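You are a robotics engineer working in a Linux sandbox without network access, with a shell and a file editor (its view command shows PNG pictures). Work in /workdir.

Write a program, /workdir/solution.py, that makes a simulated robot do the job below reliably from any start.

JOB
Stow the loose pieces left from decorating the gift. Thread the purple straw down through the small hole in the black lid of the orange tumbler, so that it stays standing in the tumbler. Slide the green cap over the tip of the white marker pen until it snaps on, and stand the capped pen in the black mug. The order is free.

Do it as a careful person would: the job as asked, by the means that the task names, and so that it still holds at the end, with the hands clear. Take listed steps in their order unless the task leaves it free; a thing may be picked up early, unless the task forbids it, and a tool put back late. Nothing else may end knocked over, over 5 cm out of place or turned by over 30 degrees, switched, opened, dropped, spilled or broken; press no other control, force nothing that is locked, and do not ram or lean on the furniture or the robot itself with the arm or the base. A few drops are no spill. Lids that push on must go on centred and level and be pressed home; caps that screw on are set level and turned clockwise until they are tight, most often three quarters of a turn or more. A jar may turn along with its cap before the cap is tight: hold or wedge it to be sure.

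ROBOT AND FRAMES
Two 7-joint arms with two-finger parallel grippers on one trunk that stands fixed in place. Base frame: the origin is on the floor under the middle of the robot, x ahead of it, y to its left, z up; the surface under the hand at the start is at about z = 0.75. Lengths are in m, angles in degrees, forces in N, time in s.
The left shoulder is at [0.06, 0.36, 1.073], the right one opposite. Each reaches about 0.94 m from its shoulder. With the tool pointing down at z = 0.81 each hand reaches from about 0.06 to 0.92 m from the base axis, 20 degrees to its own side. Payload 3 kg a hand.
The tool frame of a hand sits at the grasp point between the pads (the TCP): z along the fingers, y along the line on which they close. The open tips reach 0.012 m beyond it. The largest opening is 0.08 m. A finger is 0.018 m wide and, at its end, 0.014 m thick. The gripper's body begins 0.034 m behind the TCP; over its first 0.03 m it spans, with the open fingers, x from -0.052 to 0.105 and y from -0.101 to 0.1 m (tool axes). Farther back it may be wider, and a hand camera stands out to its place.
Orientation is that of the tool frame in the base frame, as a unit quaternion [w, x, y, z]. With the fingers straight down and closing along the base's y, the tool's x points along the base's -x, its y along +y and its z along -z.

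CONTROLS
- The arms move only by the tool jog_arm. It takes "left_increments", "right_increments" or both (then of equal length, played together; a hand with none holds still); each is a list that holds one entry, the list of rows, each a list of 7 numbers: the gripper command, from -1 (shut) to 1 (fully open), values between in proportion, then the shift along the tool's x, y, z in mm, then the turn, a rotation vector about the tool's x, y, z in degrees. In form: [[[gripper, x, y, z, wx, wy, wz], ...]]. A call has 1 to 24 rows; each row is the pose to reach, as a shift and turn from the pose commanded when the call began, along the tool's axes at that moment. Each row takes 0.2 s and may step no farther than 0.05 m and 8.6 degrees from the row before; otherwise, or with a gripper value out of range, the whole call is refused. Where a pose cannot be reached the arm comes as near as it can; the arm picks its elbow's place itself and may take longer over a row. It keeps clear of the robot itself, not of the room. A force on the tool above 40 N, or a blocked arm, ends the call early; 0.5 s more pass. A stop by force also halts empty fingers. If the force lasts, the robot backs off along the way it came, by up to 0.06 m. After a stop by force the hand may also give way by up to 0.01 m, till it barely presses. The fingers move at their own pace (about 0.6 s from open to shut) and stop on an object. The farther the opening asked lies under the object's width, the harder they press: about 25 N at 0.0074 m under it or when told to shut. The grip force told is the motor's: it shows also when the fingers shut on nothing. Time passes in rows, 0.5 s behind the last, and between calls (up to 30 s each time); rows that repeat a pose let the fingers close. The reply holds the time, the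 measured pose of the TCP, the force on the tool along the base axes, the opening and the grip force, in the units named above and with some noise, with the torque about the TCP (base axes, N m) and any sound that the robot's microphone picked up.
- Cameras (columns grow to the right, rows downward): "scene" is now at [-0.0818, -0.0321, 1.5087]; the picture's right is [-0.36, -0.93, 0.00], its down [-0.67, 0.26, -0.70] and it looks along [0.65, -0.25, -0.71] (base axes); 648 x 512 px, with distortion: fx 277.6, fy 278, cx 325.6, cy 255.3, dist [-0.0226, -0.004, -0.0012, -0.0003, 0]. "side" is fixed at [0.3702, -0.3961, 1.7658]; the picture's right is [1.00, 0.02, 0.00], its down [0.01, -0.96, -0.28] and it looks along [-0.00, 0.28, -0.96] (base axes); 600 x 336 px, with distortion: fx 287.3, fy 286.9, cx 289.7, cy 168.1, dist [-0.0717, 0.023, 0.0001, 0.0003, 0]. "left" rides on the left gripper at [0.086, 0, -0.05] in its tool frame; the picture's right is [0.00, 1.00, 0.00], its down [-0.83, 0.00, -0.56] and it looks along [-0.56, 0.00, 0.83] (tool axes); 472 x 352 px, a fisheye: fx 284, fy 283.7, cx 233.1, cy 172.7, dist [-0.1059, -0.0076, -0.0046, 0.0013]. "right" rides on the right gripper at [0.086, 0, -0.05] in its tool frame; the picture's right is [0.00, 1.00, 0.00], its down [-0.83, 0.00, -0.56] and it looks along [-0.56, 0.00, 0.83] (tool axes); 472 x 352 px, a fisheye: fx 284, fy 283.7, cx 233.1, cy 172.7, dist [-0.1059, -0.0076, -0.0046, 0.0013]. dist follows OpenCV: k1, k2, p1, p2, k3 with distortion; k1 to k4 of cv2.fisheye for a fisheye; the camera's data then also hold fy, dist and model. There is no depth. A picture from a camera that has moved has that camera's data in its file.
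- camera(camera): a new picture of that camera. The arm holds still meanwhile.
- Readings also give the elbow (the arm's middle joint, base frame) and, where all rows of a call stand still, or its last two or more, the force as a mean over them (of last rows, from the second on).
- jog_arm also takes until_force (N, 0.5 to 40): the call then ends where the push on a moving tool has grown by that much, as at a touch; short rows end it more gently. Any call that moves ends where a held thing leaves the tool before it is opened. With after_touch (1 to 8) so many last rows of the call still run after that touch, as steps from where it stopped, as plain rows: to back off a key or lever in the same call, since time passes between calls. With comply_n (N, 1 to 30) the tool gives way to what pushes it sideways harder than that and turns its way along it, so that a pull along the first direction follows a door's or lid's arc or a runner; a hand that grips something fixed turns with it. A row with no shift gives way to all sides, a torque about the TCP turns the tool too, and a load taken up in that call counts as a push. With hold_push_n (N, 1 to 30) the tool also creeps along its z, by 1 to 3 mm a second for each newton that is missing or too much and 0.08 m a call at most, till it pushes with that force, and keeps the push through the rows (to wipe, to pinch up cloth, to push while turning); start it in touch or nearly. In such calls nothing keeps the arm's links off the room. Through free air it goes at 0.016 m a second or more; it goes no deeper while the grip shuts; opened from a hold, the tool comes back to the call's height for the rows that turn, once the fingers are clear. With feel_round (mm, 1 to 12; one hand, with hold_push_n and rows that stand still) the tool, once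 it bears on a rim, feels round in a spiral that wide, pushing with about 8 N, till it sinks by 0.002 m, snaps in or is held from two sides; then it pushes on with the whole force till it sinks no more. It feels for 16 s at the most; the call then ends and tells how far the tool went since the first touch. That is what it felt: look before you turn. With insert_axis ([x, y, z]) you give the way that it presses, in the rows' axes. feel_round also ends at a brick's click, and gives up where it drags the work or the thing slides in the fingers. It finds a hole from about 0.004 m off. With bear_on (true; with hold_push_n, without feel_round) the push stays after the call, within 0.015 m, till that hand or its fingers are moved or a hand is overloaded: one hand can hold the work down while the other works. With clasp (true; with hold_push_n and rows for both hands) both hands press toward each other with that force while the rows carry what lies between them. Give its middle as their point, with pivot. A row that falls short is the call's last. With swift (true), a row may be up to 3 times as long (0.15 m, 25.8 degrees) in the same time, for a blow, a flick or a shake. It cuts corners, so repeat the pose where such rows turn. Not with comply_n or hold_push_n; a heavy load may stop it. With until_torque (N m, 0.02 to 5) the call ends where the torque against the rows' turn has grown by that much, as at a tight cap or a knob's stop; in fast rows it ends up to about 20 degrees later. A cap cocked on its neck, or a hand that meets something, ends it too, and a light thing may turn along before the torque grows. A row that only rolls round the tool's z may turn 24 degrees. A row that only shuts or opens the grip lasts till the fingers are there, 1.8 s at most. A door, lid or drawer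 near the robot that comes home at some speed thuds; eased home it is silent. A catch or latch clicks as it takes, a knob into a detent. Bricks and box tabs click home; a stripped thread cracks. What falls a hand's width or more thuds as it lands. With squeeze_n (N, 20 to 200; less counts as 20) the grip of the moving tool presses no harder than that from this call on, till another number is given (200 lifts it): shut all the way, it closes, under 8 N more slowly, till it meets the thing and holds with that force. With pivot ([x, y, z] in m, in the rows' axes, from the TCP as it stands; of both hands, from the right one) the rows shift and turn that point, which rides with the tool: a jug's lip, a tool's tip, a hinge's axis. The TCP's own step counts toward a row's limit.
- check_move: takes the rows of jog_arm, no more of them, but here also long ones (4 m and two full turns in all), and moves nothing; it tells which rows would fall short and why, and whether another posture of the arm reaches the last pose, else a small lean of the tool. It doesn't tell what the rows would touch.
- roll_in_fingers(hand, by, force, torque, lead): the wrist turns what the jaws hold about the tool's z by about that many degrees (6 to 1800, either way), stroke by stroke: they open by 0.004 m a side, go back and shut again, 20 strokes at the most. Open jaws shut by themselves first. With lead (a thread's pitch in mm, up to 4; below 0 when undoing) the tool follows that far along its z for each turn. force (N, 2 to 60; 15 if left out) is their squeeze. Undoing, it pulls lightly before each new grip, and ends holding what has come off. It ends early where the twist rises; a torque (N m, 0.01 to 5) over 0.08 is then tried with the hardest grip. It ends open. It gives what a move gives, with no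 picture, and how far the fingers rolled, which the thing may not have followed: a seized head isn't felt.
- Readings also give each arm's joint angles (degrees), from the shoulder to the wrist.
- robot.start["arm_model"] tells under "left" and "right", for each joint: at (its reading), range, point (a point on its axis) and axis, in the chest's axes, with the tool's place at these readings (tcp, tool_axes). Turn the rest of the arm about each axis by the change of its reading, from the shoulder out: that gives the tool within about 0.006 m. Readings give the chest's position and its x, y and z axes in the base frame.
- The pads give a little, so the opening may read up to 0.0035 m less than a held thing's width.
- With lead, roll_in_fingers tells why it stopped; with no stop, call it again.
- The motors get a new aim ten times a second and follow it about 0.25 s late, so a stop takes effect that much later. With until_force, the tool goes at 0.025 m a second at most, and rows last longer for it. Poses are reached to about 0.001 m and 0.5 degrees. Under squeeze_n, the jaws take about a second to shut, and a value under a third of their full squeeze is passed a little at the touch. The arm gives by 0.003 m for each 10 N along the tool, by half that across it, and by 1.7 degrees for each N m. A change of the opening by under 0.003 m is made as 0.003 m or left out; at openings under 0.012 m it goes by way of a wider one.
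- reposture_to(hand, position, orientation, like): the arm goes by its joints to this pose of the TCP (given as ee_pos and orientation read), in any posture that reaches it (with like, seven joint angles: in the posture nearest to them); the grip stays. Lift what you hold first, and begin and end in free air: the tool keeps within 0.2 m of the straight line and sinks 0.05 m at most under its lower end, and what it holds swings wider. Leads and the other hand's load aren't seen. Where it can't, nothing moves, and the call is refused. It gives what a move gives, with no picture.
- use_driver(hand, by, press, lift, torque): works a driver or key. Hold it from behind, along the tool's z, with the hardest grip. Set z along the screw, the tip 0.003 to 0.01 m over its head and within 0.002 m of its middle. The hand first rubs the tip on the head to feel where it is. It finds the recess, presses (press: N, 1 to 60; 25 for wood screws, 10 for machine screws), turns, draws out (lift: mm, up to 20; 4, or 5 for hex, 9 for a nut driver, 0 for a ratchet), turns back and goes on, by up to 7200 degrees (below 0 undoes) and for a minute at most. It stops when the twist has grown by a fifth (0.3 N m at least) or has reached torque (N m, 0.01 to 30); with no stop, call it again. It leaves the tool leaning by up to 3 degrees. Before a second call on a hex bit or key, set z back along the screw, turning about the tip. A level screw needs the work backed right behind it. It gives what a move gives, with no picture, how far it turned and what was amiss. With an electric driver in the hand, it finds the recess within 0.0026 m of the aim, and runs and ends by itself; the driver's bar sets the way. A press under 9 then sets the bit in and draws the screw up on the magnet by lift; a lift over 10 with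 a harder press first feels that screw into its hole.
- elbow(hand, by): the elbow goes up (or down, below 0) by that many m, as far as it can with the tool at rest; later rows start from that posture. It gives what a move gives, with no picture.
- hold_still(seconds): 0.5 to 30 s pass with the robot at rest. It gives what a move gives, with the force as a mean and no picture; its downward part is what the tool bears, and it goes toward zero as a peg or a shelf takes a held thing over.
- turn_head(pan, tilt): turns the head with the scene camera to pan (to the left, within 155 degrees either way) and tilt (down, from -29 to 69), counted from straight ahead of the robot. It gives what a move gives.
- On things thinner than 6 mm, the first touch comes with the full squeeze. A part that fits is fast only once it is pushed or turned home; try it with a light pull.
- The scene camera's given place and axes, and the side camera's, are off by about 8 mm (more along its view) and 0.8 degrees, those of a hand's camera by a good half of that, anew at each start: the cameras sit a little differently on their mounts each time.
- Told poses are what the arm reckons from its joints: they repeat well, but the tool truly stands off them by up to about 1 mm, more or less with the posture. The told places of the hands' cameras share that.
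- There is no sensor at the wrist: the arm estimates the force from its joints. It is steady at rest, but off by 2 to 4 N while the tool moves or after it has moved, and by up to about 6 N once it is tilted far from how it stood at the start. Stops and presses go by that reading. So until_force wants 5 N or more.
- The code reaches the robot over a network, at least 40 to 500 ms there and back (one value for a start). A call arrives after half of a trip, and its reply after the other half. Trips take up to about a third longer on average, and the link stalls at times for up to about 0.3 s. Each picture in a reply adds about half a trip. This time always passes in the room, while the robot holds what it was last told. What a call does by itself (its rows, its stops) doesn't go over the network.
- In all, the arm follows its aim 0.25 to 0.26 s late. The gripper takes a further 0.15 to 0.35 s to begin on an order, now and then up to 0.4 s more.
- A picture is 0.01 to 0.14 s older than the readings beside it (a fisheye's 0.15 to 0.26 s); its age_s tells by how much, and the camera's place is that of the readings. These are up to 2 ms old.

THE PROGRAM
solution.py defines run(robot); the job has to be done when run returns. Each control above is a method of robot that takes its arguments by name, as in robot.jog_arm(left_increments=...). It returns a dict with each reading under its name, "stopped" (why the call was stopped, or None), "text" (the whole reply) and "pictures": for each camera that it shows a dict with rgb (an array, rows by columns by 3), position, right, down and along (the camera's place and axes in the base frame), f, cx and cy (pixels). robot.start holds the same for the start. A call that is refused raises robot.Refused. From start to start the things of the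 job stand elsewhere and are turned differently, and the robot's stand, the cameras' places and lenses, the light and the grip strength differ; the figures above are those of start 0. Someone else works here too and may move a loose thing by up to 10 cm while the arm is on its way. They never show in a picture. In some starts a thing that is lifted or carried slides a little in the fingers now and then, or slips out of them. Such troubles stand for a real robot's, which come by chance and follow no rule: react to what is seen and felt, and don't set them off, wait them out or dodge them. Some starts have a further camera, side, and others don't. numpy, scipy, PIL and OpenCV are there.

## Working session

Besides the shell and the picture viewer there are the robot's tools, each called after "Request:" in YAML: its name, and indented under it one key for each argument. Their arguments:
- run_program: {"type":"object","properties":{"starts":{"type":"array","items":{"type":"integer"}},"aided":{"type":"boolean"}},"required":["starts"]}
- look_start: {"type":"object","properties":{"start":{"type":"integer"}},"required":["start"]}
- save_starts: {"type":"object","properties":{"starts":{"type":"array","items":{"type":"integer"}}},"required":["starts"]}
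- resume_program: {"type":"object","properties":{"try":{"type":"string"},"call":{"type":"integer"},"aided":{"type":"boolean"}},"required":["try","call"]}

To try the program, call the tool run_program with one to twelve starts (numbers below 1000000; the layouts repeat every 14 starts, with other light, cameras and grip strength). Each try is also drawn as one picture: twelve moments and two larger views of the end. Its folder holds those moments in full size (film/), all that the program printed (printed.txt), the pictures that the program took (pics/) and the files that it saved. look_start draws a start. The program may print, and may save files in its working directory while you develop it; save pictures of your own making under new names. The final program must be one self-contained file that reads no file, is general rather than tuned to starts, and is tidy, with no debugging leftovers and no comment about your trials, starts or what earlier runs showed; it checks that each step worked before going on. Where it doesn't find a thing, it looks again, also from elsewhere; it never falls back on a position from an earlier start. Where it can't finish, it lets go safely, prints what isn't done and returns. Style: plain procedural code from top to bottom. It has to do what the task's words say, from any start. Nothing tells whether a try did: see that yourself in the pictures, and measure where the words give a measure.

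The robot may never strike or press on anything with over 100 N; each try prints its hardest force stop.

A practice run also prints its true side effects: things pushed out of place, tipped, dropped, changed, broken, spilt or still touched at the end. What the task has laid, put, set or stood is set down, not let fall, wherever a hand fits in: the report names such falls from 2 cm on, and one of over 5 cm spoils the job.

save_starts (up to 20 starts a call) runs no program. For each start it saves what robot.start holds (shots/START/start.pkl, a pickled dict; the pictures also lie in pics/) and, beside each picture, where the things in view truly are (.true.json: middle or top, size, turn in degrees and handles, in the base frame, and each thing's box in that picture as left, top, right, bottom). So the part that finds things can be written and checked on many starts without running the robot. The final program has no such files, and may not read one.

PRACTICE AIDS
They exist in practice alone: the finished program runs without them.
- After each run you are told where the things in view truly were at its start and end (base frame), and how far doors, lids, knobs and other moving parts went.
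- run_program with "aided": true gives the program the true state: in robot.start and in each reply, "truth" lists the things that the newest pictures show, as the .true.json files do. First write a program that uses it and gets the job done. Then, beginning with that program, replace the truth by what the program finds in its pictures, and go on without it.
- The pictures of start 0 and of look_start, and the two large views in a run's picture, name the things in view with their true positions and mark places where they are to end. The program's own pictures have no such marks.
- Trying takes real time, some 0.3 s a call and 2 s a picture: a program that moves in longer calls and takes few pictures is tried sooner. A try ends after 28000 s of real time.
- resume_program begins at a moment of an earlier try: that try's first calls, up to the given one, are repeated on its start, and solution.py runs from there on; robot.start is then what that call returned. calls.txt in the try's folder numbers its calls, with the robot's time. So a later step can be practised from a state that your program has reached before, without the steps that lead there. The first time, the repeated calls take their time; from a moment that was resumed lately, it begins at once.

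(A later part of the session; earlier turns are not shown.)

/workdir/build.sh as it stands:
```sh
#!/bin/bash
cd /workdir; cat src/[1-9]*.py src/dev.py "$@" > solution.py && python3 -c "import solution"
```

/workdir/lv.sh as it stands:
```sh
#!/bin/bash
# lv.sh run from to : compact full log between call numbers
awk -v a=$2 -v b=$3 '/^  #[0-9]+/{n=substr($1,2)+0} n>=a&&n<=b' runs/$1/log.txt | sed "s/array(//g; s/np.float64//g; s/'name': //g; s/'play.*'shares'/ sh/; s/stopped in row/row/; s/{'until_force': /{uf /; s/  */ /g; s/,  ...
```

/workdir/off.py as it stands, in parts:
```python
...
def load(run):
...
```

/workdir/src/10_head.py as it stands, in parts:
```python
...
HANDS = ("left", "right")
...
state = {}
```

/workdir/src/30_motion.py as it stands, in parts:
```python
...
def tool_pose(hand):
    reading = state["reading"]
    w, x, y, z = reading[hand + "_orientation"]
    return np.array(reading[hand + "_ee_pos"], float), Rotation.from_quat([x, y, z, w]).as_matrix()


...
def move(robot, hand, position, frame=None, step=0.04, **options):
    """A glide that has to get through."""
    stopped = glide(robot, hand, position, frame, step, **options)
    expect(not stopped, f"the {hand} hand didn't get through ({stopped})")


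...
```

```bash
cd /workdir && grep -n "Setback\|LET GO" runs/012_start4/log.txt runs/012_start7/log.txt | cut -c1-150; echo; awk '/something is in the way of the straw/{print NR}' runs/012_start4/log.txt; n=$(awk '/something is in the way of the straw/{print NR}' runs/012_start4/log.txt); sed -n "$((n-8)),$((n+6))p" runs/012_start4/log.txt | cut -c1-330; echo; n=$(awk '/couldn.t rise/{print NR}' runs/012_start4/log.txt); sed -n "$((n-6)),$((n+3))p" runs/012_start4/log.txt | cut -c1-330
```

```text
runs/012_start4/log.txt:42:Setback: the right hand couldn't rise (the held thing left the tool)
runs/012_start4/log.txt:109:*** LET GO left [0.3892 0.2591 1.0067]
runs/012_start4/log.txt:115:Setback: the capped pen can't be made out in the fingers
runs/012_start4/log.txt:247:*** LET GO right [ 0.3992 -0.0107  1.1644]
runs/012_start4/log.txt:255:Setback: the straw isn't in view
runs/012_start4/log.txt:295:Setback: something is in the way of the straw
runs/012_start7/log.txt:28:*** LET GO left [0.367  0.2099 0.9898]
runs/012_start7/log.txt:45:Setback: the cap slipped out
runs/012_start7/log.txt:105:Setback: the pen slipped out
runs/012_start7/log.txt:214:Setback: the fingers missed the straw
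runs/012_start7/log.txt:245:*** LET GO right [ 0.4197 -0.3265  0.9901]
runs/012_start7/log.txt:252:Setback: the straw slipped out

295
  #228 545.3 l 3 [0.42, -0.1384, 0.7675] F [-0.3, -0.2, -0.5] gap 0.0062 [  39   40   15  111  -20   30 -146]  {'the left wrist leant on something, up to 30 N': ''}
  #229 548.2 l 10 [0.4208, -0.1369, 0.9839] F [-0.4, -0.4, -0.5] gap 0.0062 [  32   18   23  110   -9   54 -153]  {'the left wrist leant on something, up to 29 N': ''}
  #230 551.8 r 3 [0.4093, -0.5001, 0.9899] F [0.4, -0.9, -0.2] gap 0.04 [-32 -24  11 156   6  48 -26]  
  check every row is in reach
lay {'name': 'straw', 'origin': array([ 0.0851, -0.    ,  0.0152]), 'axis': array([-0.9998,  0.    , -0.0195])} [ 0.355  -0.2     0.7636] 119.99999999999999 1.7313225680808142
  #231 557.6 l 22 [0.3559, -0.2004, 0.9897] F [-0.5, 0.2, -0.6] gap 0.0062 [ 56  20   6 104  -2  58   4]  
  #232 559.9 l 7 [0.3552, -0.2007, 0.8537] F [0.1, -1.8, -0.2] gap 0.0062 [ 56  32   6 107  -4  42   5]  
  #233 563.1 l 19 [0.3552, -0.2008, 0.7984] F [-0.8, -0.3, 0.4] gap 0.0 [ 57  38   6 106  -5  37   6] {'until_force': 7} {'stopped': 'stopped in row 12 (left hand): the held thing left the tool;'}
Setback: something is in the way of the straw
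  #234 hold_still {'seconds': 1} [-32.4, -24.0, 10.9, 156.1, 6.1, 47.4, -26.4]
  #235 566.9 l 3 [0.3551, -0.2008, 0.7984] F [-1.0, -0.1, 0.4] gap 0.04 [ 57  38   6 106  -5  37   6]  
  #236 570.2 l 12 [0.3552, -0.2002, 1.0505] F [-0.4, -1.0, -0.6] gap 0.04 [ 54  17   9 100  -2  65   4]  
  #237 572.0 r 4 [0.409, -0.5002, 1.0499] F [-1.2, -0.4, -1.0] gap 0.04 [-32 -30  10 151   6  58 -26]  
  #238 573.7 r 4 [0.4086, -0.4201, 0.9898] F [-1.0, -0.3, 0.5] gap 0.04 [-25 -29  16 160  11  49 -18]  
  #239 578.1 l 17 [0.4097, 0.4202, 0.989] F [-0.7, -0.3, -1.3] gap 0.04 [ 14 -30 -25 159 -16  50   2]  

closer [ 0.0038  0.0029 -0.0002] [0.9358]
  #29 63.9 r 2 [0.3494, 0.2069, 0.8374] F [0.2, 0.0, -0.1] gap 0.0361 [120  67 -69 102  70  66 115]  
  #30 68.0 r 16 [0.3495, 0.2072, 0.7662] F [-1.0, -1.0, -0.6] gap 0.0361 [116  72 -63 100  74  62 114] {'until_force': 7} 
  #31 70.4 r 7 [0.3496, 0.2075, 0.7622] F [-1.4, -1.6, 2.0] gap 0.036 [116  72 -63 100  75  61 114] {'until_force': 7} 
  #32 72.1 r 3 [0.3495, 0.2078, 0.7622] F [-0.7, 0.0, 3.0] gap 0.0154 [116  72 -63 100  75  61 114]  
  #33 74.8 r 11 [0.3492, 0.2077, 0.9748] F [0.6, -0.4, -1.4] gap 0.0 [124  59 -81 101  60  77 118]  {'stopped': 'stopped in row 10 (right hand): the held thing left the tool', 'heard': 'thud'}
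Setback: the right hand couldn't rise (the held thing left the tool)
  #34 hold_still {'seconds': 1} [124.0, 58.6, -81.3, 100.6, 60.0, 77.1, 118.4]
  #35 79.0 r 3 [0.3492, 0.2078, 0.9748] F [0.9, -0.3, -1.2] gap 0.04 [124  59 -81 101  60  77 118]  
  #36 80.7 l 4 [0.4094, 0.5279, 1.0496] F [-0.3, -0.1, -1.5] gap 0.0174 [-17 -27  -8 149  -4  58 -22]  
```

```bash
cd /workdir && n=$(awk '/the pen slipped out/{print NR}' runs/012_start7/log.txt); sed -n "$((n-8)),$((n+3))p" runs/012_start7/log.txt | cut -c1-330; echo; n=$(awk '/missed the straw/{print NR}' runs/012_start7/log.txt); sed -n "$((n-6)),$((n+3))p" runs/012_start7/log.txt | cut -c1-330; cat runs/012_start7/printed.txt | head -30
```

```text
  #79 151.7 r 2 [0.3894, 0.1467, 0.9476] F [0.1, 0.3, -1.2] gap 0.0 [127  44 -78 129 110  58  72]  {'stops so far': '2, the hardest at 40 N'}
  #80 153.9 l 8 [0.3887, 0.282, 1.0839] F [-0.7, 0.6, -0.1] gap 0.0173 [  4 -37 -12 156  40  70 -22]  {'stops so far': '2, the hardest at 40 N'}
  #81 camera left idx 86 [('traw', [0.329, -0.304, 0.754], 166.0, 0), (' pen', [0.393, -0.235, 0.758], 60.0, 90), (' cap', [0.392, 0.27, 1.071], -95.0, 45)]
  #82 camera right idx 87 [('traw', [0.329, -0.304, 0.754], 166.0, 0), (' pen', [0.393, -0.235, 0.758], 60.0, 90), (' cap', [0.391, 0.27, 1.071], -95.0, 45)]
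sight left [0.9667] [0.9688] 0.0003460029624716198
held left {'name': 'cap', 'origin': array([-0.0017, -0.0006, -0.0067]), 'axis': array([-0.0339, -0.0057,  0.9994])} [0.9688 0.    ]
room 0.023495208030243242
  #83 156.3 l 5 [0.3871, 0.2514, 1.0438] F [0.0, -0.2, 2.4] gap 0.0173 [  8 -33  -9 160  45  64 -25]  {'stops so far': '2, the hardest at 40 N'}
Setback: the pen slipped out
  #84 hold_still {'seconds': 1} [126.7, 43.7, -78.5, 129.1, 109.5, 57.8, 71.9]
  #85 159.7 r 3 [0.3895, 0.1467, 0.9477] F [-0.7, 0.5, -1.0] gap 0.04 [127  44 -78 129 110  58  72]  {'stops so far': '2, the hardest at 40 N'}
  #86 161.9 l 8 [0.3901, 0.307, 1.1007] F [-1.7, -0.6, 0.2] gap 0.0173 [  3 -36 -14 153  36  76 -22]  {'stops so far': '2, the hardest at 40 N'}

closer [-0.0001  0.0016 -0.0001] [1.]
  #161 294.7 r 2 [0.4187, -0.3262, 0.8367] F [-1.1, -1.8, 0.8] gap 0.0362 [   2    2    3  159    5   26 -165]  {'stops so far': '2, the hardest at 40 N'}
  #162 298.5 r 16 [0.4193, -0.3263, 0.7655] F [-1.2, -1.3, -0.8] gap 0.0362 [   1   17    4  156    5   14 -166] {'until_force': 7} {'stops so far': '2, the hardest at 40 N'}
  #163 300.3 r 6 [0.4195, -0.3262, 0.7632] F [-2.6, -1.5, 3.9] gap 0.036 [   1   17    4  156    5   13 -166] {'until_force': 7} {'stops so far': '2, the hardest at 40 N'}
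  #164 301.4 r 3 [0.4192, -0.3263, 0.7635] F [-1.5, -0.8, -0.3] gap 0.0154 [   1   17    4  156    5   13 -166]  {'stopped': 'stopped in row 1 (right hand): the force on the tool passed ', 'stops so far': '3, the hardest at 40 N'}
  #165 302.8 r 3 [0.4195, -0.3264, 0.7632] F [-0.8, -0.9, 0.3] gap 0.0364 [   1   17    4  156    5   13 -166]  {'stops so far': '3, the hardest at 40 N'}
Setback: the fingers missed the straw
  #166 hold_still {'seconds': 1} [1.0, 17.0, 4.0, 156.3, 4.9, 13.4, -165.8]
  #167 305.7 l 4 [0.4093, 0.4192, 1.0513] F [-0.5, -0.3, 1.2] gap 0.0598 [ -9 -34  -1 154   0  60  -9]  {'stops so far': '3, the hardest at 40 N'}
  #168 308.9 r 13 [0.4193, -0.3266, 1.0499] F [-0.8, -0.8, 0.1] gap 0.0364 [   1  -28    3  149    4   66 -164]  {'stops so far': '3, the hardest at 40 N'}
Setback: the cap slipped out
Setback: the pen slipped out
Setback: the fingers missed the straw
Setback: the straw slipped out
```

```bash
cd /workdir && ./lv.sh 012_start4 218 231 260; grep -l "leant" runs/*/log.txt; grep -h "leant" runs/*/log.txt | cut -c1-250 | head -20; ls runs/012_start4 runs/012_start4/film | head -40
```

```text
 #218 520.0 r 9 [0.3858,-0.1224,0.9972] F [-0.3,-0.8,0.4] gap 0.04 [-12 -10 42 136 18 74 19] 
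 #219 camera right idx 226 [('traw',[0.396,-0.121,0.754],147.0,121),(' pen',[0.504,0.285,0.816],-87.0,0),(' cap',[0.504,0.285,0.868],-85.0,0)]
 #220 523.9 r 9 [0.4089,-0.435,0.9893] F [-0.1,-1.7,-0.6] gap 0.04 [-27 -28 15 159 10 48 -19] 
 check every row is in reach
grasp straw left 24 2 [ 0.4125 -0.1355 0.762 ] -33.1073845623164 6.515000000000001 [25.1 14.7]
 #221 530.2 l 24 [0.4122,-0.0403,0.9932] F [-0.7,-1.3,-1.1] gap 0.0364 [ 32 3 16 127 -1 50 -127] 
 #222 532.3 l 6 [0.4125,-0.1351,0.9897] F [-0.7,-1.3,-0.6] gap 0.0364 [ 35 16 21 112 -7 54 -154] 
 #223 534.7 l 7 [0.4133,-0.1356,0.847] F [-0.5,-1.4,-0.8] gap 0.0364 [ 37 30 18 114 -15 38 -148] 
 #224 camera left idx 232 [('traw',[0.396,-0.121,0.754],147.0,121),(' pen',[0.504,0.285,0.816],-87.0,0)]
closer [ 0.0052 0.0007 -0. ] [0.9266]
 #225 536.7 l 2 [0.4187,-0.1345,0.8373] F [-1.1,-0.7,-0.4] gap 0.0364 [ 37 31 18 114 -16 37 -148] 
 #226 540.9 l 16 [0.4191,-0.1358,0.7676] F [-0.8,0.2,-0.5] gap 0.0364 [ 38 40 15 111 -20 30 -146] {uf 7} {'the left wrist leant on something,up to 8 N': ''}
 #227 543.1 l 6 [0.4201,-0.1386,0.7677] F [-0.9,0.3,0.0] gap 0.0364 [ 39 40 15 111 -20 30 -146] {uf 7} {'the left wrist leant on something,up to 30 N': ''}
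 #228 545.3 l 3 [0.42,-0.1384,0.7675] F [-0.3,-0.2,-0.5] gap 0.0062 [ 39 40 15 111 -20 30 -146] {'the left wrist leant on something,up to 30 N': ''}
 #229 548.2 l 10 [0.4208,-0.1369,0.9839] F [-0.4,-0.4,-0.5] gap 0.0062 [ 32 18 23 110 -9 54 -153] {'the left wrist leant on something,up to 29 N': ''}
 #230 551.8 r 3 [0.4093,-0.5001,0.9899] F [0.4,-0.9,-0.2] gap 0.04 [-32 -24 11 156 6 48 -26] 
 check every row is in reach
lay {'straw','origin': [ 0.0851,-0. ,0.0152]),'axis': [-0.9998,0. ,-0.0195])} [ 0.355 -0.2 0.7636] 119.99999999999999 1.7313225680808142
 #231 557.6 l 22 [0.3559,-0.2004,0.9897] F [-0.5,0.2,-0.6] gap 0.0062 [ 56 20 6 104 -2 58 4] 
runs/012_start4/log.txt
runs/012_start7/log.txt
  #226 540.9 l 16 [0.4191, -0.1358, 0.7676] F [-0.8, 0.2, -0.5] gap 0.0364 [  38   40   15  111  -20   30 -146] {'until_force': 7} {'the left wrist leant on something, up to 8 N': ''}
  #227 543.1 l 6 [0.4201, -0.1386, 0.7677] F [-0.9, 0.3, 0.0] gap 0.0364 [  39   40   15  111  -20   30 -146] {'until_force': 7} {'the left wrist leant on something, up to 30 N': ''}
  #228 545.3 l 3 [0.42, -0.1384, 0.7675] F [-0.3, -0.2, -0.5] gap 0.0062 [  39   40   15  111  -20   30 -146]  {'the left wrist leant on something, up to 30 N': ''}
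  #229 548.2 l 10 [0.4208, -0.1369, 0.9839] F [-0.4, -0.4, -0.5] gap 0.0062 [  32   18   23  110   -9   54 -153]  {'the left wrist leant on something, up to 29 N': ''}
  #75 144.0 r 7 [0.4127, -0.2496, 0.7624] F [-1.0, -0.8, 1.4] gap 0.0358 [ 96  46 -61 150  86  39 -10] {'until_force': 7} {'the right forearm leant on something, up to 6 N': '', 'stops so far': '1, the hardest at 40 N'}
  #76 145.1 r 3 [0.4123, -0.2493, 0.7644] F [-1.7, 0.8, 5.3] gap 0.0154 [ 96  45 -61 150  85  39  -9]  {'stopped': 'stopped in row 1 (right hand): the force on the tool passed ', 'the right forearm leant on something, up to 9 N': '', 'stops so far': 
runs/012_start4:
calls.pkl
calls.txt
film
film.png
log.txt
pics
printed.txt
solution.py

runs/012_start4/film:
00_0s.png
01_27s.png
02_68s.png
03_94s.png
04_126s.png
05_161s.png
06_230s.png
07_288s.png
08_361s.png
09_449s.png
10_622s.png
11_696s.png
```

```bash
cd /workdir && ./lv.sh 012_start7 28 80 170 | grep -v "camera\|check"
```

```text
 #28 52.1 r 12 [0.3497,0.1555,0.9899] F [-0.5,-1.6,-0.6] gap 0.0358 [115 22 -58 114 23 56 118] 
 #29 54.3 r 7 [0.3503,0.1551,0.8471] F [-0.6,-2.0,-0.7] gap 0.0358 [104 36 -45 116 38 43 109] 
closer [ 0.0001 -0.0003 -0. ] [0.9292]
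 #31 55.6 r 2 [0.3504,0.1552,0.8376] F [-0.5,-1.5,-1.2] gap 0.0358 [104 38 -44 116 39 42 108] 
 #32 59.4 r 16 [0.3499,0.1549,0.7668] F [-1.7,-0.9,-0.1] gap 0.0358 [ 98 45 -36 113 45 36 105] {uf 7} 
 #33 61.4 r 7 [0.35,0.1554,0.7623] F [-1.2,-2.0,3.0] gap 0.0358 [ 97 46 -36 113 45 36 104] {uf 7} 
 #34 62.4 r 3 [0.35,0.1558,0.7638] F [-1.6,-2.2,5.4] gap 0.0156 [ 98 46 -36 113 45 36 105] {'stopped': 'row 1 (right hand): the force on the tool passed '}
 #35 65.2 r 11 [0.3503,0.1557,0.9883] F [-1.0,-0.8,0.0] gap 0.015 [114 22 -57 114 22 55 118] {}
Setback: the cap slipped out
 #36 hold_still {'seconds': 1} [114.1,21.9,-57.4,114.4,22.5,55.3,118.5]
 #37 68.4 l 3 [0.41,0.4755,0.9903] F [-0.9,-0.3,1.8] gap 0.04 [-12 -25 -7 157 -4 48 -15] {}
 #38 69.8 l 4 [0.4093,0.4753,1.0505] F [-1.1,-0.9,1.4] gap 0.04 [-12 -31 -6 152 -4 59 -15] {}
 #39 71.1 r 4 [0.3506,0.1558,1.0488] F [-0.8,-1.3,-1.0] gap 0.015 [123 21 -69 110 22 64 119] {}
 #40 72.5 l 4 [0.4092,0.4199,0.99] F [0.0,0.7,2.7] gap 0.04 [ -8 -28 -2 160 -1 48 -9] {}
 #41 76.3 r 16 [0.4099,-0.4204,0.9893] F [0.0,-1.0,0.0] gap 0.0149 [ 129 36 -137 158 30 54 -33] {}
 #42 elbow {'hand': 'right','by': 0.2} [140.7,31.7,-148.9,158.9,20.8,50.8,-25.7]
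 #43 79.3 l 6 [0.426,0.4999,1.146] F [-1.2,-0.6,0.3] gap 0.04 [-12 -19 -5 126 -7 90 -16] {}
 #45 81.2 r 6 [0.4262,-0.5001,1.1457] F [-1.0,0.0,-1.4] gap 0.0149 [ 118 25 -142 125 6 91 -30] {}
 #47 83.9 l 9 [0.4258,0.1997,1.1451] F [-0.6,-0.4,1.6] gap 0.04 [ 2 -19 16 124 10 91 15] {}
 #49 86.6 r 9 [0.4282,-0.1988,1.1442] F [0.0,-2.0,-0.6] gap 0.0149 [ 131 35 -124 122 28 99 -4] {}
 #51 97.8 l 8 [0.4097,0.4205,0.9898] F [0.1,-0.8,1.2] gap 0.04 [ -9 -28 -1 159 -1 48 -9] {}
lay {'pen','origin': [-0.0364,-0. ,0.0052]),'axis': [1. ,0. ,0.002])} [ 0.411 -0.25 0.762] 150.0 0.6056024516290348
 #52 99.6 r 6 [0.4125,-0.2497,1.1442] F [-0.7,-1.7,-0.7] gap 0.0149 [ 132 56 -133 138 37 89 12] {}
 #53 102.8 r 13 [0.4107,-0.2512,0.8514] F [-0.7,-1.7,-1.2] gap 0.0149 [116 42 -86 156 68 46 2] {}
 #54 107.0 r 19 [0.411,-0.2516,0.7751] F [-0.2,-0.2,-0.4] gap 0.0149 [ 99 45 -64 151 82 40 -8] {uf 7} {'stopped': 'row 18 (right hand): the force on the tool change'}
 #55 108.6 r 3 [0.4111,-0.2516,0.7751] F [-0.2,-0.1,-0.3] gap 0.0399 [ 99 45 -64 151 82 40 -8] {}
 #56 111.2 r 10 [0.4095,-0.2522,0.9905] F [-1.1,-1.3,-0.4] gap 0.0399 [ 134 52 -118 154 49 67 10] {}
 #57 113.0 r 6 [0.4085,-0.4202,0.9899] F [0.4,-1.5,-0.4] gap 0.0399 [ 123 40 -131 158 36 57 -37] {}
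 #58 115.0 l 7 [0.3626,0.2078,0.9977] F [0.0,0.3,0.9] gap 0.04 [ 6 -18 16 146 13 74 14] {}
grasp cap left 12 24 [0.3669 0.2082 0.788 ] 180.0 0.45920070367821053 [23. 23.7 18.8 7.2 7. 17.2 24.9 24.1 20.6 10.4 0.8 0.6 0.5 0.6 0.8 1. 6.3 16.9 25.2 25.1 21.7 11.6 2
 #60 117.2 l 5 [0.3658,0.2087,0.9894] F [-1.7,-1.4,3.1] gap 0.036 [ 8 -32 19 161 13 50 16] {}
 #61 119.0 l 6 [0.3652,0.2084,0.8724] F [-0.4,0.2,1.7] gap 0.036 [ 6 -11 24 166 11 24 19] {}
closer [-0.0003 0.0012 -0. ] [1.]
 #63 120.2 l 2 [0.3647,0.2103,0.862] F [0.0,-1.4,2.8] gap 0.036 [ 5 -9 24 167 10 22 19] {}
 #64 124.0 l 16 [0.3644,0.2103,0.7875] F [1.4,-0.3,1.7] gap 0.036 [ 8 10 13 164 -20 6 41] {uf 7} {}
 #65 125.6 l 3 [0.3644,0.2103,0.7876] F [0.8,-0.2,2.0] gap 0.0174 [ 10 10 11 164 -22 6 42] {}
 #66 128.2 l 10 [0.365,0.2095,0.989] F [-0.1,-0.8,0.4] gap 0.0173 [ 4 -33 24 161 16 51 14] {}
 #67 130.2 l 7 [0.4093,0.4203,0.9898] F [-0.7,-1.1,1.2] gap 0.0173 [-13 -28 3 160 2 48 -11] {}
 #68 132.0 r 6 [0.3882,-0.2405,0.9987] F [-1.7,-1.4,0.1] gap 0.0399 [ 128 36 -116 142 32 85 -11] {}
grasp pen right 6 14 [ 0.4121 -0.2487 0.7625] 149.973814809844 0.012713120895194163 [3.4 4.3 1.5 2.4 0.4 1.3 0. 0.9 0.4 1.3 1.5 2.4 3.4 4.3]
 #70 134.9 r 7 [0.4108,-0.249,0.9904] F [-1.4,-0.6,-0.4] gap 0.0358 [ 134 53 -117 153 50 68 9] {}
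 #71 136.9 r 7 [0.4112,-0.2479,0.8471] F [-2.1,-1.7,-1.4] gap 0.0358 [116 41 -85 156 69 45 1] {}
closer [ 0.0005 -0.0012 -0. ] [0.9489]
 #73 138.2 r 2 [0.4116,-0.25,0.8376] F [-0.9,-1.1,-1.5] gap 0.0358 [113 41 -82 155 70 43 0] {}
 #74 142.0 r 16 [0.4124,-0.2495,0.7664] F [-0.9,-1.0,-1.1] gap 0.0358 [ 97 45 -62 151 85 39 -9] {uf 7} {}
 #75 144.0 r 7 [0.4127,-0.2496,0.7624] F [-1.0,-0.8,1.4] gap 0.0358 [ 96 46 -61 150 86 39 -10] {uf 7} {'the right forearm leant on something,up to 6 N': ''}
 #76 145.1 r 3 [0.4123,-0.2493,0.7644] F [-1.7,0.8,5.3] gap 0.0154 [ 96 45 -61 150 85 39 -9] {'stopped': 'row 1 (right hand): the force on the tool passed ','the right fo
 #77 147.9 r 11 [0.4129,-0.2498,0.9881] F [-0.5,-0.7,-1.7] gap 0.0 [ 134 51 -117 153 49 66 10] {}
 #78 150.7 r 11 [0.389,0.1467,0.9781] F [-0.2,-0.9,-1.0] gap 0.0 [130 43 -83 129 106 58 75] {}
 #79 151.7 r 2 [0.3894,0.1467,0.9476] F [0.1,0.3,-1.2] gap 0.0 [127 44 -78 129 110 58 72] {}
 #80 153.9 l 8 [0.3887,0.282,1.0839] F [-0.7,0.6,-0.1] gap 0.0173 [ 4 -37 -12 156 40 70 -22] {}
```

```bash
cd /workdir && python3 - <<'E'
import pickle,numpy as np
s=pickle.load(open('shots/0/start.pkl','rb'))
am=s['arm_model']
for h in ('left','right'):
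    print(h)
    m=am[h]
    if isinstance(m,dict):
        for k,v in m.items(): print(' ',k,v)
    else:
        for j in m: print(j)
E
```

```text
left
  at [10.16, 5.42, 4.5, 121.86, -0.53, 52.73, 15.02]
  range [[-164.0, 164.0], [-99.0, 99.0], [-164.0, 164.0], [6.0, 174.0], [-164.0, 164.0], [-33.0, 179.0], [-209.0, 119.0]]
  point [[0.06, 0.36, 0.0], [0.06, 0.36, 0.0], [0.0894, 0.3547, 0.3146], [0.1688, 0.3339, 0.3068], [0.5125, 0.2428, 0.14], [0.5125, 0.2428, 0.14], [0.5975, 0.2201, 0.033]]
  axis [[0.0, 0.0, -1.0], [0.1765, 0.9843, 0.0], [-0.093, 0.0167, -0.9955], [0.2529, 0.9675, -0.0074], [-0.7689, 0.2056, 0.6055], [0.2583, 0.9661, -0.0001], [-0.0001, 0.0001, 1.0]]
  slides [False, False, False, False, False, False, False]
  tcp [0.5976, 0.22, -0.067]
  tool_axes [[-1.0, -0.0008, -0.0001], [-0.0008, 1.0, -0.0001], [0.0001, -0.0001, -1.0]]
right
  at [2.89, -18.4, 4.63, 142.08, 1.74, 56.33, 6.39]
  range [[-164.0, 164.0], [-99.0, 99.0], [-164.0, 164.0], [6.0, 174.0], [-164.0, 164.0], [-33.0, 179.0], [-209.0, 119.0]]
  point [[0.06, -0.36, 0.0], [0.06, -0.36, 0.0], [-0.0396, -0.365, 0.2998], [0.038, -0.3544, 0.3258], [0.4006, -0.3118, 0.1812], [0.4006, -0.3118, 0.1812], [0.488, -0.3021, 0.0741]]
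  axis [[0.0, 0.0, 1.0], [-0.0504, 0.9987, 0.0], [-0.3152, -0.0159, 0.9489], [-0.1268, 0.9916, -0.0255], [0.8266, 0.0914, -0.5552], [-0.1101, 0.9939, -0.0002], [-0.0009, -0.0003, -1.0]]
  slides [False, False, False, False, False, False, False]
  tcp [0.4879, -0.3022, -0.0259]
  tool_axes [[-1.0, 0.0013, 0.0009], [0.0013, 1.0, -0.0003], [-0.0009, -0.0003, -1.0]]
```

```bash
cd /workdir && sed -n 38,46p runs/012_start7/calls.txt | cut -c1-200; cat > src/s_twist.py <<'E'


def _run(robot):
    state.update(reading=robot.start, heard="", views=[], blocked=[], seen={}, held={}, edge=0.25,
                 grip={"left":0.0,"right":-1}, mount={hand: np.zeros(6) for hand in HANDS})
    state["aim"] = {hand: tool_pose(hand) for hand in HANDS}
    hand="right"
    position, frame = state["aim"][hand]
    x, y, z, w = Rotation.from_matrix(frame).as_quat()
    for share in (1,0.5,1,0.5,1,0.3,1):
        j=np.array(state["reading"]["right_joint angles"])
        like=j+share*(np.array([0, -15, 0, 145, 0, 50, 0])-j)
        try:
            r=state["reading"]=robot.reposture_to(hand=hand, position=[float(value) for value in position],orientation=[float(value) for value in (w, x, y, z)],like=[float(v) for v in like])
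            print(share,r["clock"],r["right_joint angles"],r["right_elbow"],r["text"][:200])
        except robot.Refused as e:
            print(share,"refused",e)
E
./build.sh src/s_twist.py
```

```text
38 66.8 s hold_still
39 68.4 s jog_arm
40 69.8 s jog_arm
41 71.1 s jog_arm
42 72.5 s jog_arm
43 76.3 s jog_arm
44 77.5 s elbow
45 79.3 s jog_arm
46 79.4 s camera
```

Request:
resume_program:
  try: "012_start7"
  call: 43
  aided: true

```text
start 7: the program ran to its end; ended at 78 s after 7 calls; force stops 1, the hardest at 40 N; side effects: marker is still touched; picture: runs/013_start7/film.png
truly, at the start (base frame, m): straw middle [0.329, -0.304, 0.754], turned 166.0 degrees; straw hole top [0.4, -0.05, 0.754], turned -100.0 degrees; marker pen middle [0.349, 0.179, 0.758], turned 1.0 degrees; mug top [0.503, 0.217, 0.757], turned 156.0 degrees; pouch of peanut butter cups middle [0.605, -0.225, 0.847], turned -112.0 degrees; candy corn plush toy middle [0.703, 0.192, 0.894]; mug middle [0.487, 0.224, 0.797], turned 156.0 degrees; tumbler lid middle [0.4, -0.05, 0.92], turned -90.0 degrees; black bath bomb box middle [0.698, 0.152, 0.804], turned -79.0 degrees; navy box lid middle [0.806, 0.166, 0.862], turned -78.0 degrees; halloween tumbler middle [0.4, -0.05, 0.836], turned -90.0 degrees; pouch of crispy chocolates middle [0.75, -0.315, 0.845], turned -102.0 degrees; wooden gift tag middle [0.54, 0.375, 0.752], turned -82.0 degrees; wooden gift tag middle [0.62, 0.4, 0.752], turned -140.0 degrees; navy gift box middle [0.806, 0.166, 0.816], turned -78.0 degrees; bath bomb box flap middle [0.723, 0.028, 0.803], turned to 0.0 degrees (shut 0.0, open 150.0)
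truly, at the end (base frame, m): straw middle [0.329, -0.304, 0.754], turned 166.0 degrees; straw hole top [0.4, -0.05, 0.754], turned -100.0 degrees; marker pen middle [0.387, -0.419, 0.978], turned -117.0 degrees; mug top [0.503, 0.217, 0.757], turned 156.0 degrees; wooden gift tag middle [0.54, 0.375, 0.752], turned -82.0 degrees; mug middle [0.487, 0.224, 0.797], turned 156.0 degrees; marker cap middle [0.367, 0.21, 0.773], turned -92.0 degrees; pouch of peanut butter cups middle [0.605, -0.225, 0.847], turned -112.0 degrees; wooden gift tag middle [0.62, 0.4, 0.752], turned -140.0 degrees; wrapped peanut butter cup middle [0.614, -0.596, 0.762], turned 70.0 degrees; wrapped peanut butter cup middle [0.598, -0.637, 0.762], turned 110.0 degrees; candy bowl middle [0.63, -0.625, 0.781], turned -90.0 degrees; candy jar lid middle [0.75, -0.5, 0.862], turned -90.0 degrees; tumbler lid middle [0.4, -0.05, 0.92], turned -90.0 degrees; wrapped peanut butter cup middle [0.652, -0.6, 0.762], turned 30.0 degrees; wrapped peanut butter cup middle [0.633, -0.629, 0.762], turned -90.0 degrees
truly, parts that move: bath bomb box flap turns from 0 (shut) to 150 (open) degrees: 0 at the start, 0 to 0 on the way, 0 at the end
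1 refused it found no way there; nothing moved
0.5 refused it found no way there; nothing moved
1 refused it found no way there; nothing moved
0.5 refused it found no way there; nothing moved
1 refused it found no way there; nothing moved
0.3 77.6 [126.2, 38.0, -134.2, 157.9, 32.6, 55.3, -34.8] [0.02, -0.205, 1.3568] clock: 77.6
left_ee_pos: [0.4096, 0.4205, 0.99]
left_orientation: [0.001, 0.001, 1.0, 0.001]
left_wrist_force: [-0.4, -0.5, 1.9]
left_ft_torque: [0.13, -0.14, -0.05]
left_finger_gap: 0.04
left_grip_fo
1 refused it found no way there; nothing moved
```

```bash
cd /workdir && for r in runs/01[012]_*; do echo $r; grep -B1 "reposture_to\|elbow {" $r/log.txt | sed "s/'position.*'like'//" | cut -c1-150; done | head -90
```

```text
runs/010_start0
in mug [np.float32(1.0), np.float32(1.0)]
  #67 reposture_to {'hand': 'right', : [0, -15, 0, 145, 0, 50, 0]} [-14.4, -27.9, 4.9, 159.5, 3.3, 48.2, -12.3]
runs/010_start1
in mug [np.float32(1.0), np.float32(1.0)]
  #64 reposture_to {'hand': 'right', : [0, -15, 0, 145, 0, 50, 0]} [-14.2, -27.9, 4.6, 159.5, 3.2, 48.2, -12.4]
runs/010_start10
runs/010_start2
runs/010_start4
in mug [np.float32(1.0), np.float32(0.9986589)]
  #126 reposture_to {'hand': 'right', : [0, -15, 0, 145, 0, 50, 0]} [-14.1, -28.0, 4.5, 159.7, 3.0, 48.2, -12.2]
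runs/010_start6
in mug [np.float32(1.0), np.float32(1.0)]
  #73 reposture_to {'hand': 'right', : [0, -15, 0, 145, 0, 50, 0]} [-14.1, -29.0, 4.3, 160.1, 2.6, 48.8, -11.7]
runs/010_start7
in mug [np.float32(1.0), np.float32(1.0)]
  #62 reposture_to {'hand': 'right', : [0, -15, 0, 145, 0, 50, 0]} [-14.2, -28.0, 4.9, 159.6, 2.8, 48.1, -11.6]
runs/010_start9
in mug [np.float32(1.0), np.float32(1.0)]
  #67 reposture_to {'hand': 'right', : [0, -15, 0, 145, 0, 50, 0]} [-15.1, -29.0, 5.8, 160.1, 3.8, 48.7, -12.4]
runs/011_start14
runs/011_start17
runs/011_start22
runs/011_start26
runs/012_start10
  #58 117.6 r 13 [0.4991, -0.4202, 0.9902] F [-0.9, 1.2, -1.3] gap 0.0358 [-48 -15  40 144  13  48 -18]  {'stops so far': '1, the hardest at 40 N'}
  #59 reposture_to {'hand': 'right', : [0, -15, 0, 145, 0, 50, 0]} [-2.5, -11.2, -5.2, 144.3, -1.3, 46.9, -6.6]
runs/012_start2
  #87 182.7 l 7 [0.4517, 0.4204, 0.99] F [2.7, 0.0, 0.3] gap 0.04 [ 38 -28 -47 152 -26  52  11]  
  #88 reposture_to {'hand': 'left', : [0, -15, 0, 145, 0, 50, 0]} [23.8, -23.2, -33.1, 152.1, -16.6, 48.9, 4.0]
--
  #479 823.8 r 3 [0.4517, -0.4207, 0.9899] F [-0.4, -0.6, 0.6] gap 0.04 [-40 -23  32 152  16  49 -21]  
  #480 reposture_to {'hand': 'right', : [0, -15, 0, 145, 0, 50, 0]} [-5.5, -19.8, -3.4, 152.7, -1.7, 47.0, -7.3]
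runs/012_start4
  #39 89.0 r 17 [0.4099, -0.4197, 0.9897] F [-1.0, 0.0, -0.2] gap 0.04 [ 130   36 -138  158   29   54  -32]  
  #40 reposture_to {'hand': 'right', : [0, -15, 0, 145, 0, 50, 0]} [-14.4, -28.0, 5.0, 159.7, 3.0, 48.2, -11.9]
--
  #89 210.9 r 3 [0.4102, -0.4195, 0.9907] F [-0.6, -1.2, 0.0] gap 0.0401 [-134   47  123  156  -44   63   24]  
  #90 reposture_to {'hand': 'right', : [0, -15, 0, 145, 0, 50, 0]} [-14.5, -27.9, 5.1, 159.6, 3.0, 48.2, -12.0]
--
in mug [np.float32(1.0), np.float32(1.0)]
  #146 reposture_to {'hand': 'right', : [0, -15, 0, 145, 0, 50, 0]} [-14.4, -27.9, 4.9, 159.5, 3.4, 48.3, -12.3]
--
  #203 485.7 l 16 [0.41, 0.4202, 0.9901] F [-1.1, -0.5, 0.0] gap 0.0404 [-136   46  125  157  -42   61   22]  
  #204 reposture_to {'hand': 'left', : [0, -15, 0, 145, 0, 50, 0]} [5.6, -26.3, 20.8, 149.9, 105.5, 71.0, 55.8]
runs/012_start7
  #41 76.3 r 16 [0.4099, -0.4204, 0.9893] F [0.0, -1.0, 0.0] gap 0.0149 [ 129   36 -137  158   30   54  -33]  {'stops so far': '1, the hardest at 40 N
  #42 elbow {'hand': 'right', 'by': 0.2} [140.7, 31.7, -148.9, 158.9, 20.8, 50.8, -25.7]
--
  #89 169.5 r 16 [0.4111, -0.4202, 0.9874] F [-0.1, -1.3, -1.4] gap 0.04 [ 127   37 -134  158   32   55  -34]  {'stops so far': '2, the hardest at 40 
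  #90 reposture_to {'hand': 'right', : [0, -15, 0, 145, 0, 50, 0]} [-14.0, -28.0, 4.5, 159.7, 2.9, 48.1, -11.8]
--
  #203 381.1 r 18 [0.4103, -0.4196, 0.9901] F [-1.2, -1.2, -0.4] gap 0.04 [-53 -38  45 158  32  55 -34]  {'stops so far': '3, the hardest at 40 N'}
  #204 reposture_to {'hand': 'right', : [0, -15, 0, 145, 0, 50, 0]} [-14.3, -27.9, 4.9, 159.6, 2.9, 48.2, -11.8]
```

```bash
cd /workdir && cat > src/s_twist.py <<'E'


def _run(robot):
    state.update(reading=robot.start, heard="", views=[], blocked=[], seen={}, held={}, edge=0.25,
                 grip={"left":0.0,"right":-1}, mount={hand: np.zeros(6) for hand in HANDS})
    state["aim"] = {hand: tool_pose(hand) for hand in HANDS}
    hand="right"
    home=state["aim"][hand][0]
    def show(t): r=state["reading"]; print(t,r["clock"],r["right_joint angles"],r["right_elbow"])
    move(robot,hand,home+[0,0,0.14]); show("up")
    move(robot,hand,[0.66,-0.42,1.13]); show("out")
    position, frame = state["aim"][hand]
    x, y, z, w = Rotation.from_matrix(frame).as_quat()
    try:
        r=state["reading"]=robot.reposture_to(hand=hand, position=[float(value) for value in position],orientation=[float(value) for value in (w, x, y, z)],like=[0,20,0,95,0,65,0])
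        show("rep")
    except robot.Refused as e:
        print("refused",e)
        state["reading"]=robot.elbow(hand=hand,by=0.2); show("elbow")
    state["aim"][hand]=tool_pose(hand)
    move(robot,hand,home+[0,0,0.14]); show("back")
    move(robot,hand,home); show("home")
E
./build.sh src/s_twist.py
```

```text
(no output)
```

Request:
resume_program:
  try: "012_start7"
  call: 43
  aided: false

```text
start 7: the program ran to its end; ended at 85 s after 6 calls; force stops 0; side effects: marker is still touched; picture: runs/014_start7/film.png
truly, at the start (base frame, m): straw middle [0.329, -0.304, 0.754], turned 166.0 degrees; straw hole top [0.4, -0.05, 0.754], turned -100.0 degrees; marker pen middle [0.349, 0.179, 0.758], turned 1.0 degrees; mug top [0.503, 0.217, 0.757], turned 156.0 degrees; pouch of peanut butter cups middle [0.605, -0.225, 0.847], turned -112.0 degrees; candy corn plush toy middle [0.703, 0.192, 0.894]; mug middle [0.487, 0.224, 0.797], turned 156.0 degrees; tumbler lid middle [0.4, -0.05, 0.92], turned -90.0 degrees; black bath bomb box middle [0.698, 0.152, 0.804], turned -79.0 degrees; navy box lid middle [0.806, 0.166, 0.862], turned -78.0 degrees; halloween tumbler middle [0.4, -0.05, 0.836], turned -90.0 degrees; pouch of crispy chocolates middle [0.75, -0.315, 0.845], turned -102.0 degrees; wooden gift tag middle [0.54, 0.375, 0.752], turned -82.0 degrees; wooden gift tag middle [0.62, 0.4, 0.752], turned -140.0 degrees; navy gift box middle [0.806, 0.166, 0.816], turned -78.0 degrees; bath bomb box flap middle [0.723, 0.028, 0.803], turned to 0.0 degrees (shut 0.0, open 150.0)
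truly, at the end (base frame, m): straw middle [0.329, -0.304, 0.754], turned 166.0 degrees; straw hole top [0.4, -0.05, 0.754], turned -100.0 degrees; marker pen middle [0.387, -0.419, 0.977], turned -93.0 degrees; mug top [0.503, 0.217, 0.757], turned 156.0 degrees; wooden gift tag middle [0.54, 0.375, 0.752], turned -82.0 degrees; mug middle [0.487, 0.224, 0.797], turned 156.0 degrees; marker cap middle [0.367, 0.21, 0.773], turned -92.0 degrees; pouch of peanut butter cups middle [0.605, -0.225, 0.847], turned -112.0 degrees; wooden gift tag middle [0.62, 0.4, 0.752], turned -140.0 degrees; wrapped peanut butter cup middle [0.614, -0.596, 0.762], turned 70.0 degrees; wrapped peanut butter cup middle [0.598, -0.637, 0.762], turned 110.0 degrees; candy bowl middle [0.63, -0.625, 0.781], turned -90.0 degrees; candy jar lid middle [0.75, -0.5, 0.862], turned -90.0 degrees; tumbler lid middle [0.4, -0.05, 0.92], turned -90.0 degrees; wrapped peanut butter cup middle [0.652, -0.6, 0.762], turned 30.0 degrees; wrapped peanut butter cup middle [0.633, -0.629, 0.762], turned -90.0 degrees
truly, parts that move: bath bomb box flap turns from 0 (shut) to 150 (open) degrees: 0 at the start, 0 to 0 on the way, 0 at the end
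up 77.9 [125.6, 46.6, -144.6, 143.3, 25.1, 78.7, -33.8] [-0.0078, -0.1831, 1.3391]
out 80.1 [115.5, -16.7, -114.0, 99.4, -16.0, 74.4, 4.9] [0.1811, -0.439, 1.3662]
refused it found no way there; nothing moved
elbow 81.4 [124.9, -12.5, -125.9, 99.6, -10.7, 73.4, 1.4] [0.1811, -0.417, 1.3709]
back 83.6 [128.2, 45.3, -146.3, 143.5, 23.6, 77.8, -32.0] [-0.0129, -0.193, 1.3441]
home 85.2 [128.2, 36.7, -136.0, 158.0, 30.4, 54.4, -32.8] [0.018, -0.214, 1.362]
```

```bash
cd /workdir && python3 - <<'E'
import glob,pickle,numpy as np
from scipy.spatial.transform import Rotation as R
out=[]
for f in sorted(glob.glob('runs/0*/calls.pkl')):
    try: calls=pickle.load(open(f,'rb'))
    except Exception as e: continue
    for n,kw,r in calls:
        if n=='jog_arm' and 'until_force' in kw:
            h='left' if 'left_increments' in kw else 'right'
            p=r[h+'_ee_pos']
            if p[2]<0.7655 and 0.03<r[h+'_finger_gap']<0.045:
                w,x,y,z=r[h+'_orientation']; F=R.from_quat([x,y,z,w]).as_matrix()
                low=p[2]-0.012*abs(F[2,2])-0.009*abs(F[2,0])-0.025*abs(F[2,1])
                out.append((f[5:-10],h[0],round(low,4),r[h+'_wrist_force'][2],bool(r['stopped'])))
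for o in out:
    if o[4] or o[3]>1.3: print(*o,end=' | ')
E
```

```text
007_start3 r 0.7503 2.3 True | 007_start4 r 0.7504 0.0 True | 007_start5 r 0.7505 0.6 True | 007_start7 r 0.7505 0.9 True | 007_start7 r 0.7499 1.8 True | 009_start2 r 0.7506 0.9 True | 009_start2 r 0.7507 1.4 True | 009_start3 r 0.7502 0.9 True | 009_start3 r 0.7503 2.8 True | 010_start0 r 0.7502 1.6 True | 010_start0 r 0.7504 -0.8 True | 010_start0 r 0.75 -0.4 True | 010_start1 r 0.7506 1.5 True | 010_start1 r 0.7506 0.6 True | 010_start1 r 0.7504 1.0 True | 010_start10 r 0.7504 -1.0 True | 010_start10 r 0.7505 -0.2 True | 010_start2 r 0.7502 0.2 True | 010_start2 l 0.7503 -0.3 True | 010_start4 r 0.7503 -0.5 True | 010_start4 r 0.7505 -0.8 True | 010_start4 r 0.75 2.2 True | 010_start6 r 0.75 1.8 True | 010_start6 r 0.7501 2.6 True | 010_start7 r 0.7504 -0.2 True | 010_start7 r 0.7505 -0.8 True | 010_start9 r 0.7497 1.7 True | 010_start9 r 0.7499 2.0 True | 010_start9 r 0.7502 0.4 True | 012_start10 r 0.7505 2.1 False | 012_start10 r 0.7505 4.8 False | 012_start10 r 0.7505 4.6 False | 012_start10 r 0.7505 4.6 False | 012_start2 r 0.7503 3.4 False | 012_start2 r 0.7503 2.4 False | 012_start2 r 0.7505 2.3 False | 012_start2 l 0.7504 3.7 False | 012_start2 r 0.7505 2.2 True | 012_start4 r 0.7502 2.0 False | 012_start4 r 0.7504 0.7 True | 012_start4 r 0.7503 1.8 True | 012_start7 r 0.7502 3.0 False | 012_start7 r 0.7504 1.4 False | 012_start7 r 0.7504 3.1 False | 012_start7 r 0.7502 3.9 False | 012_start7 r 0.7504 0.5 True | 012_start7 r 0.7503 0.4 True | 
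```

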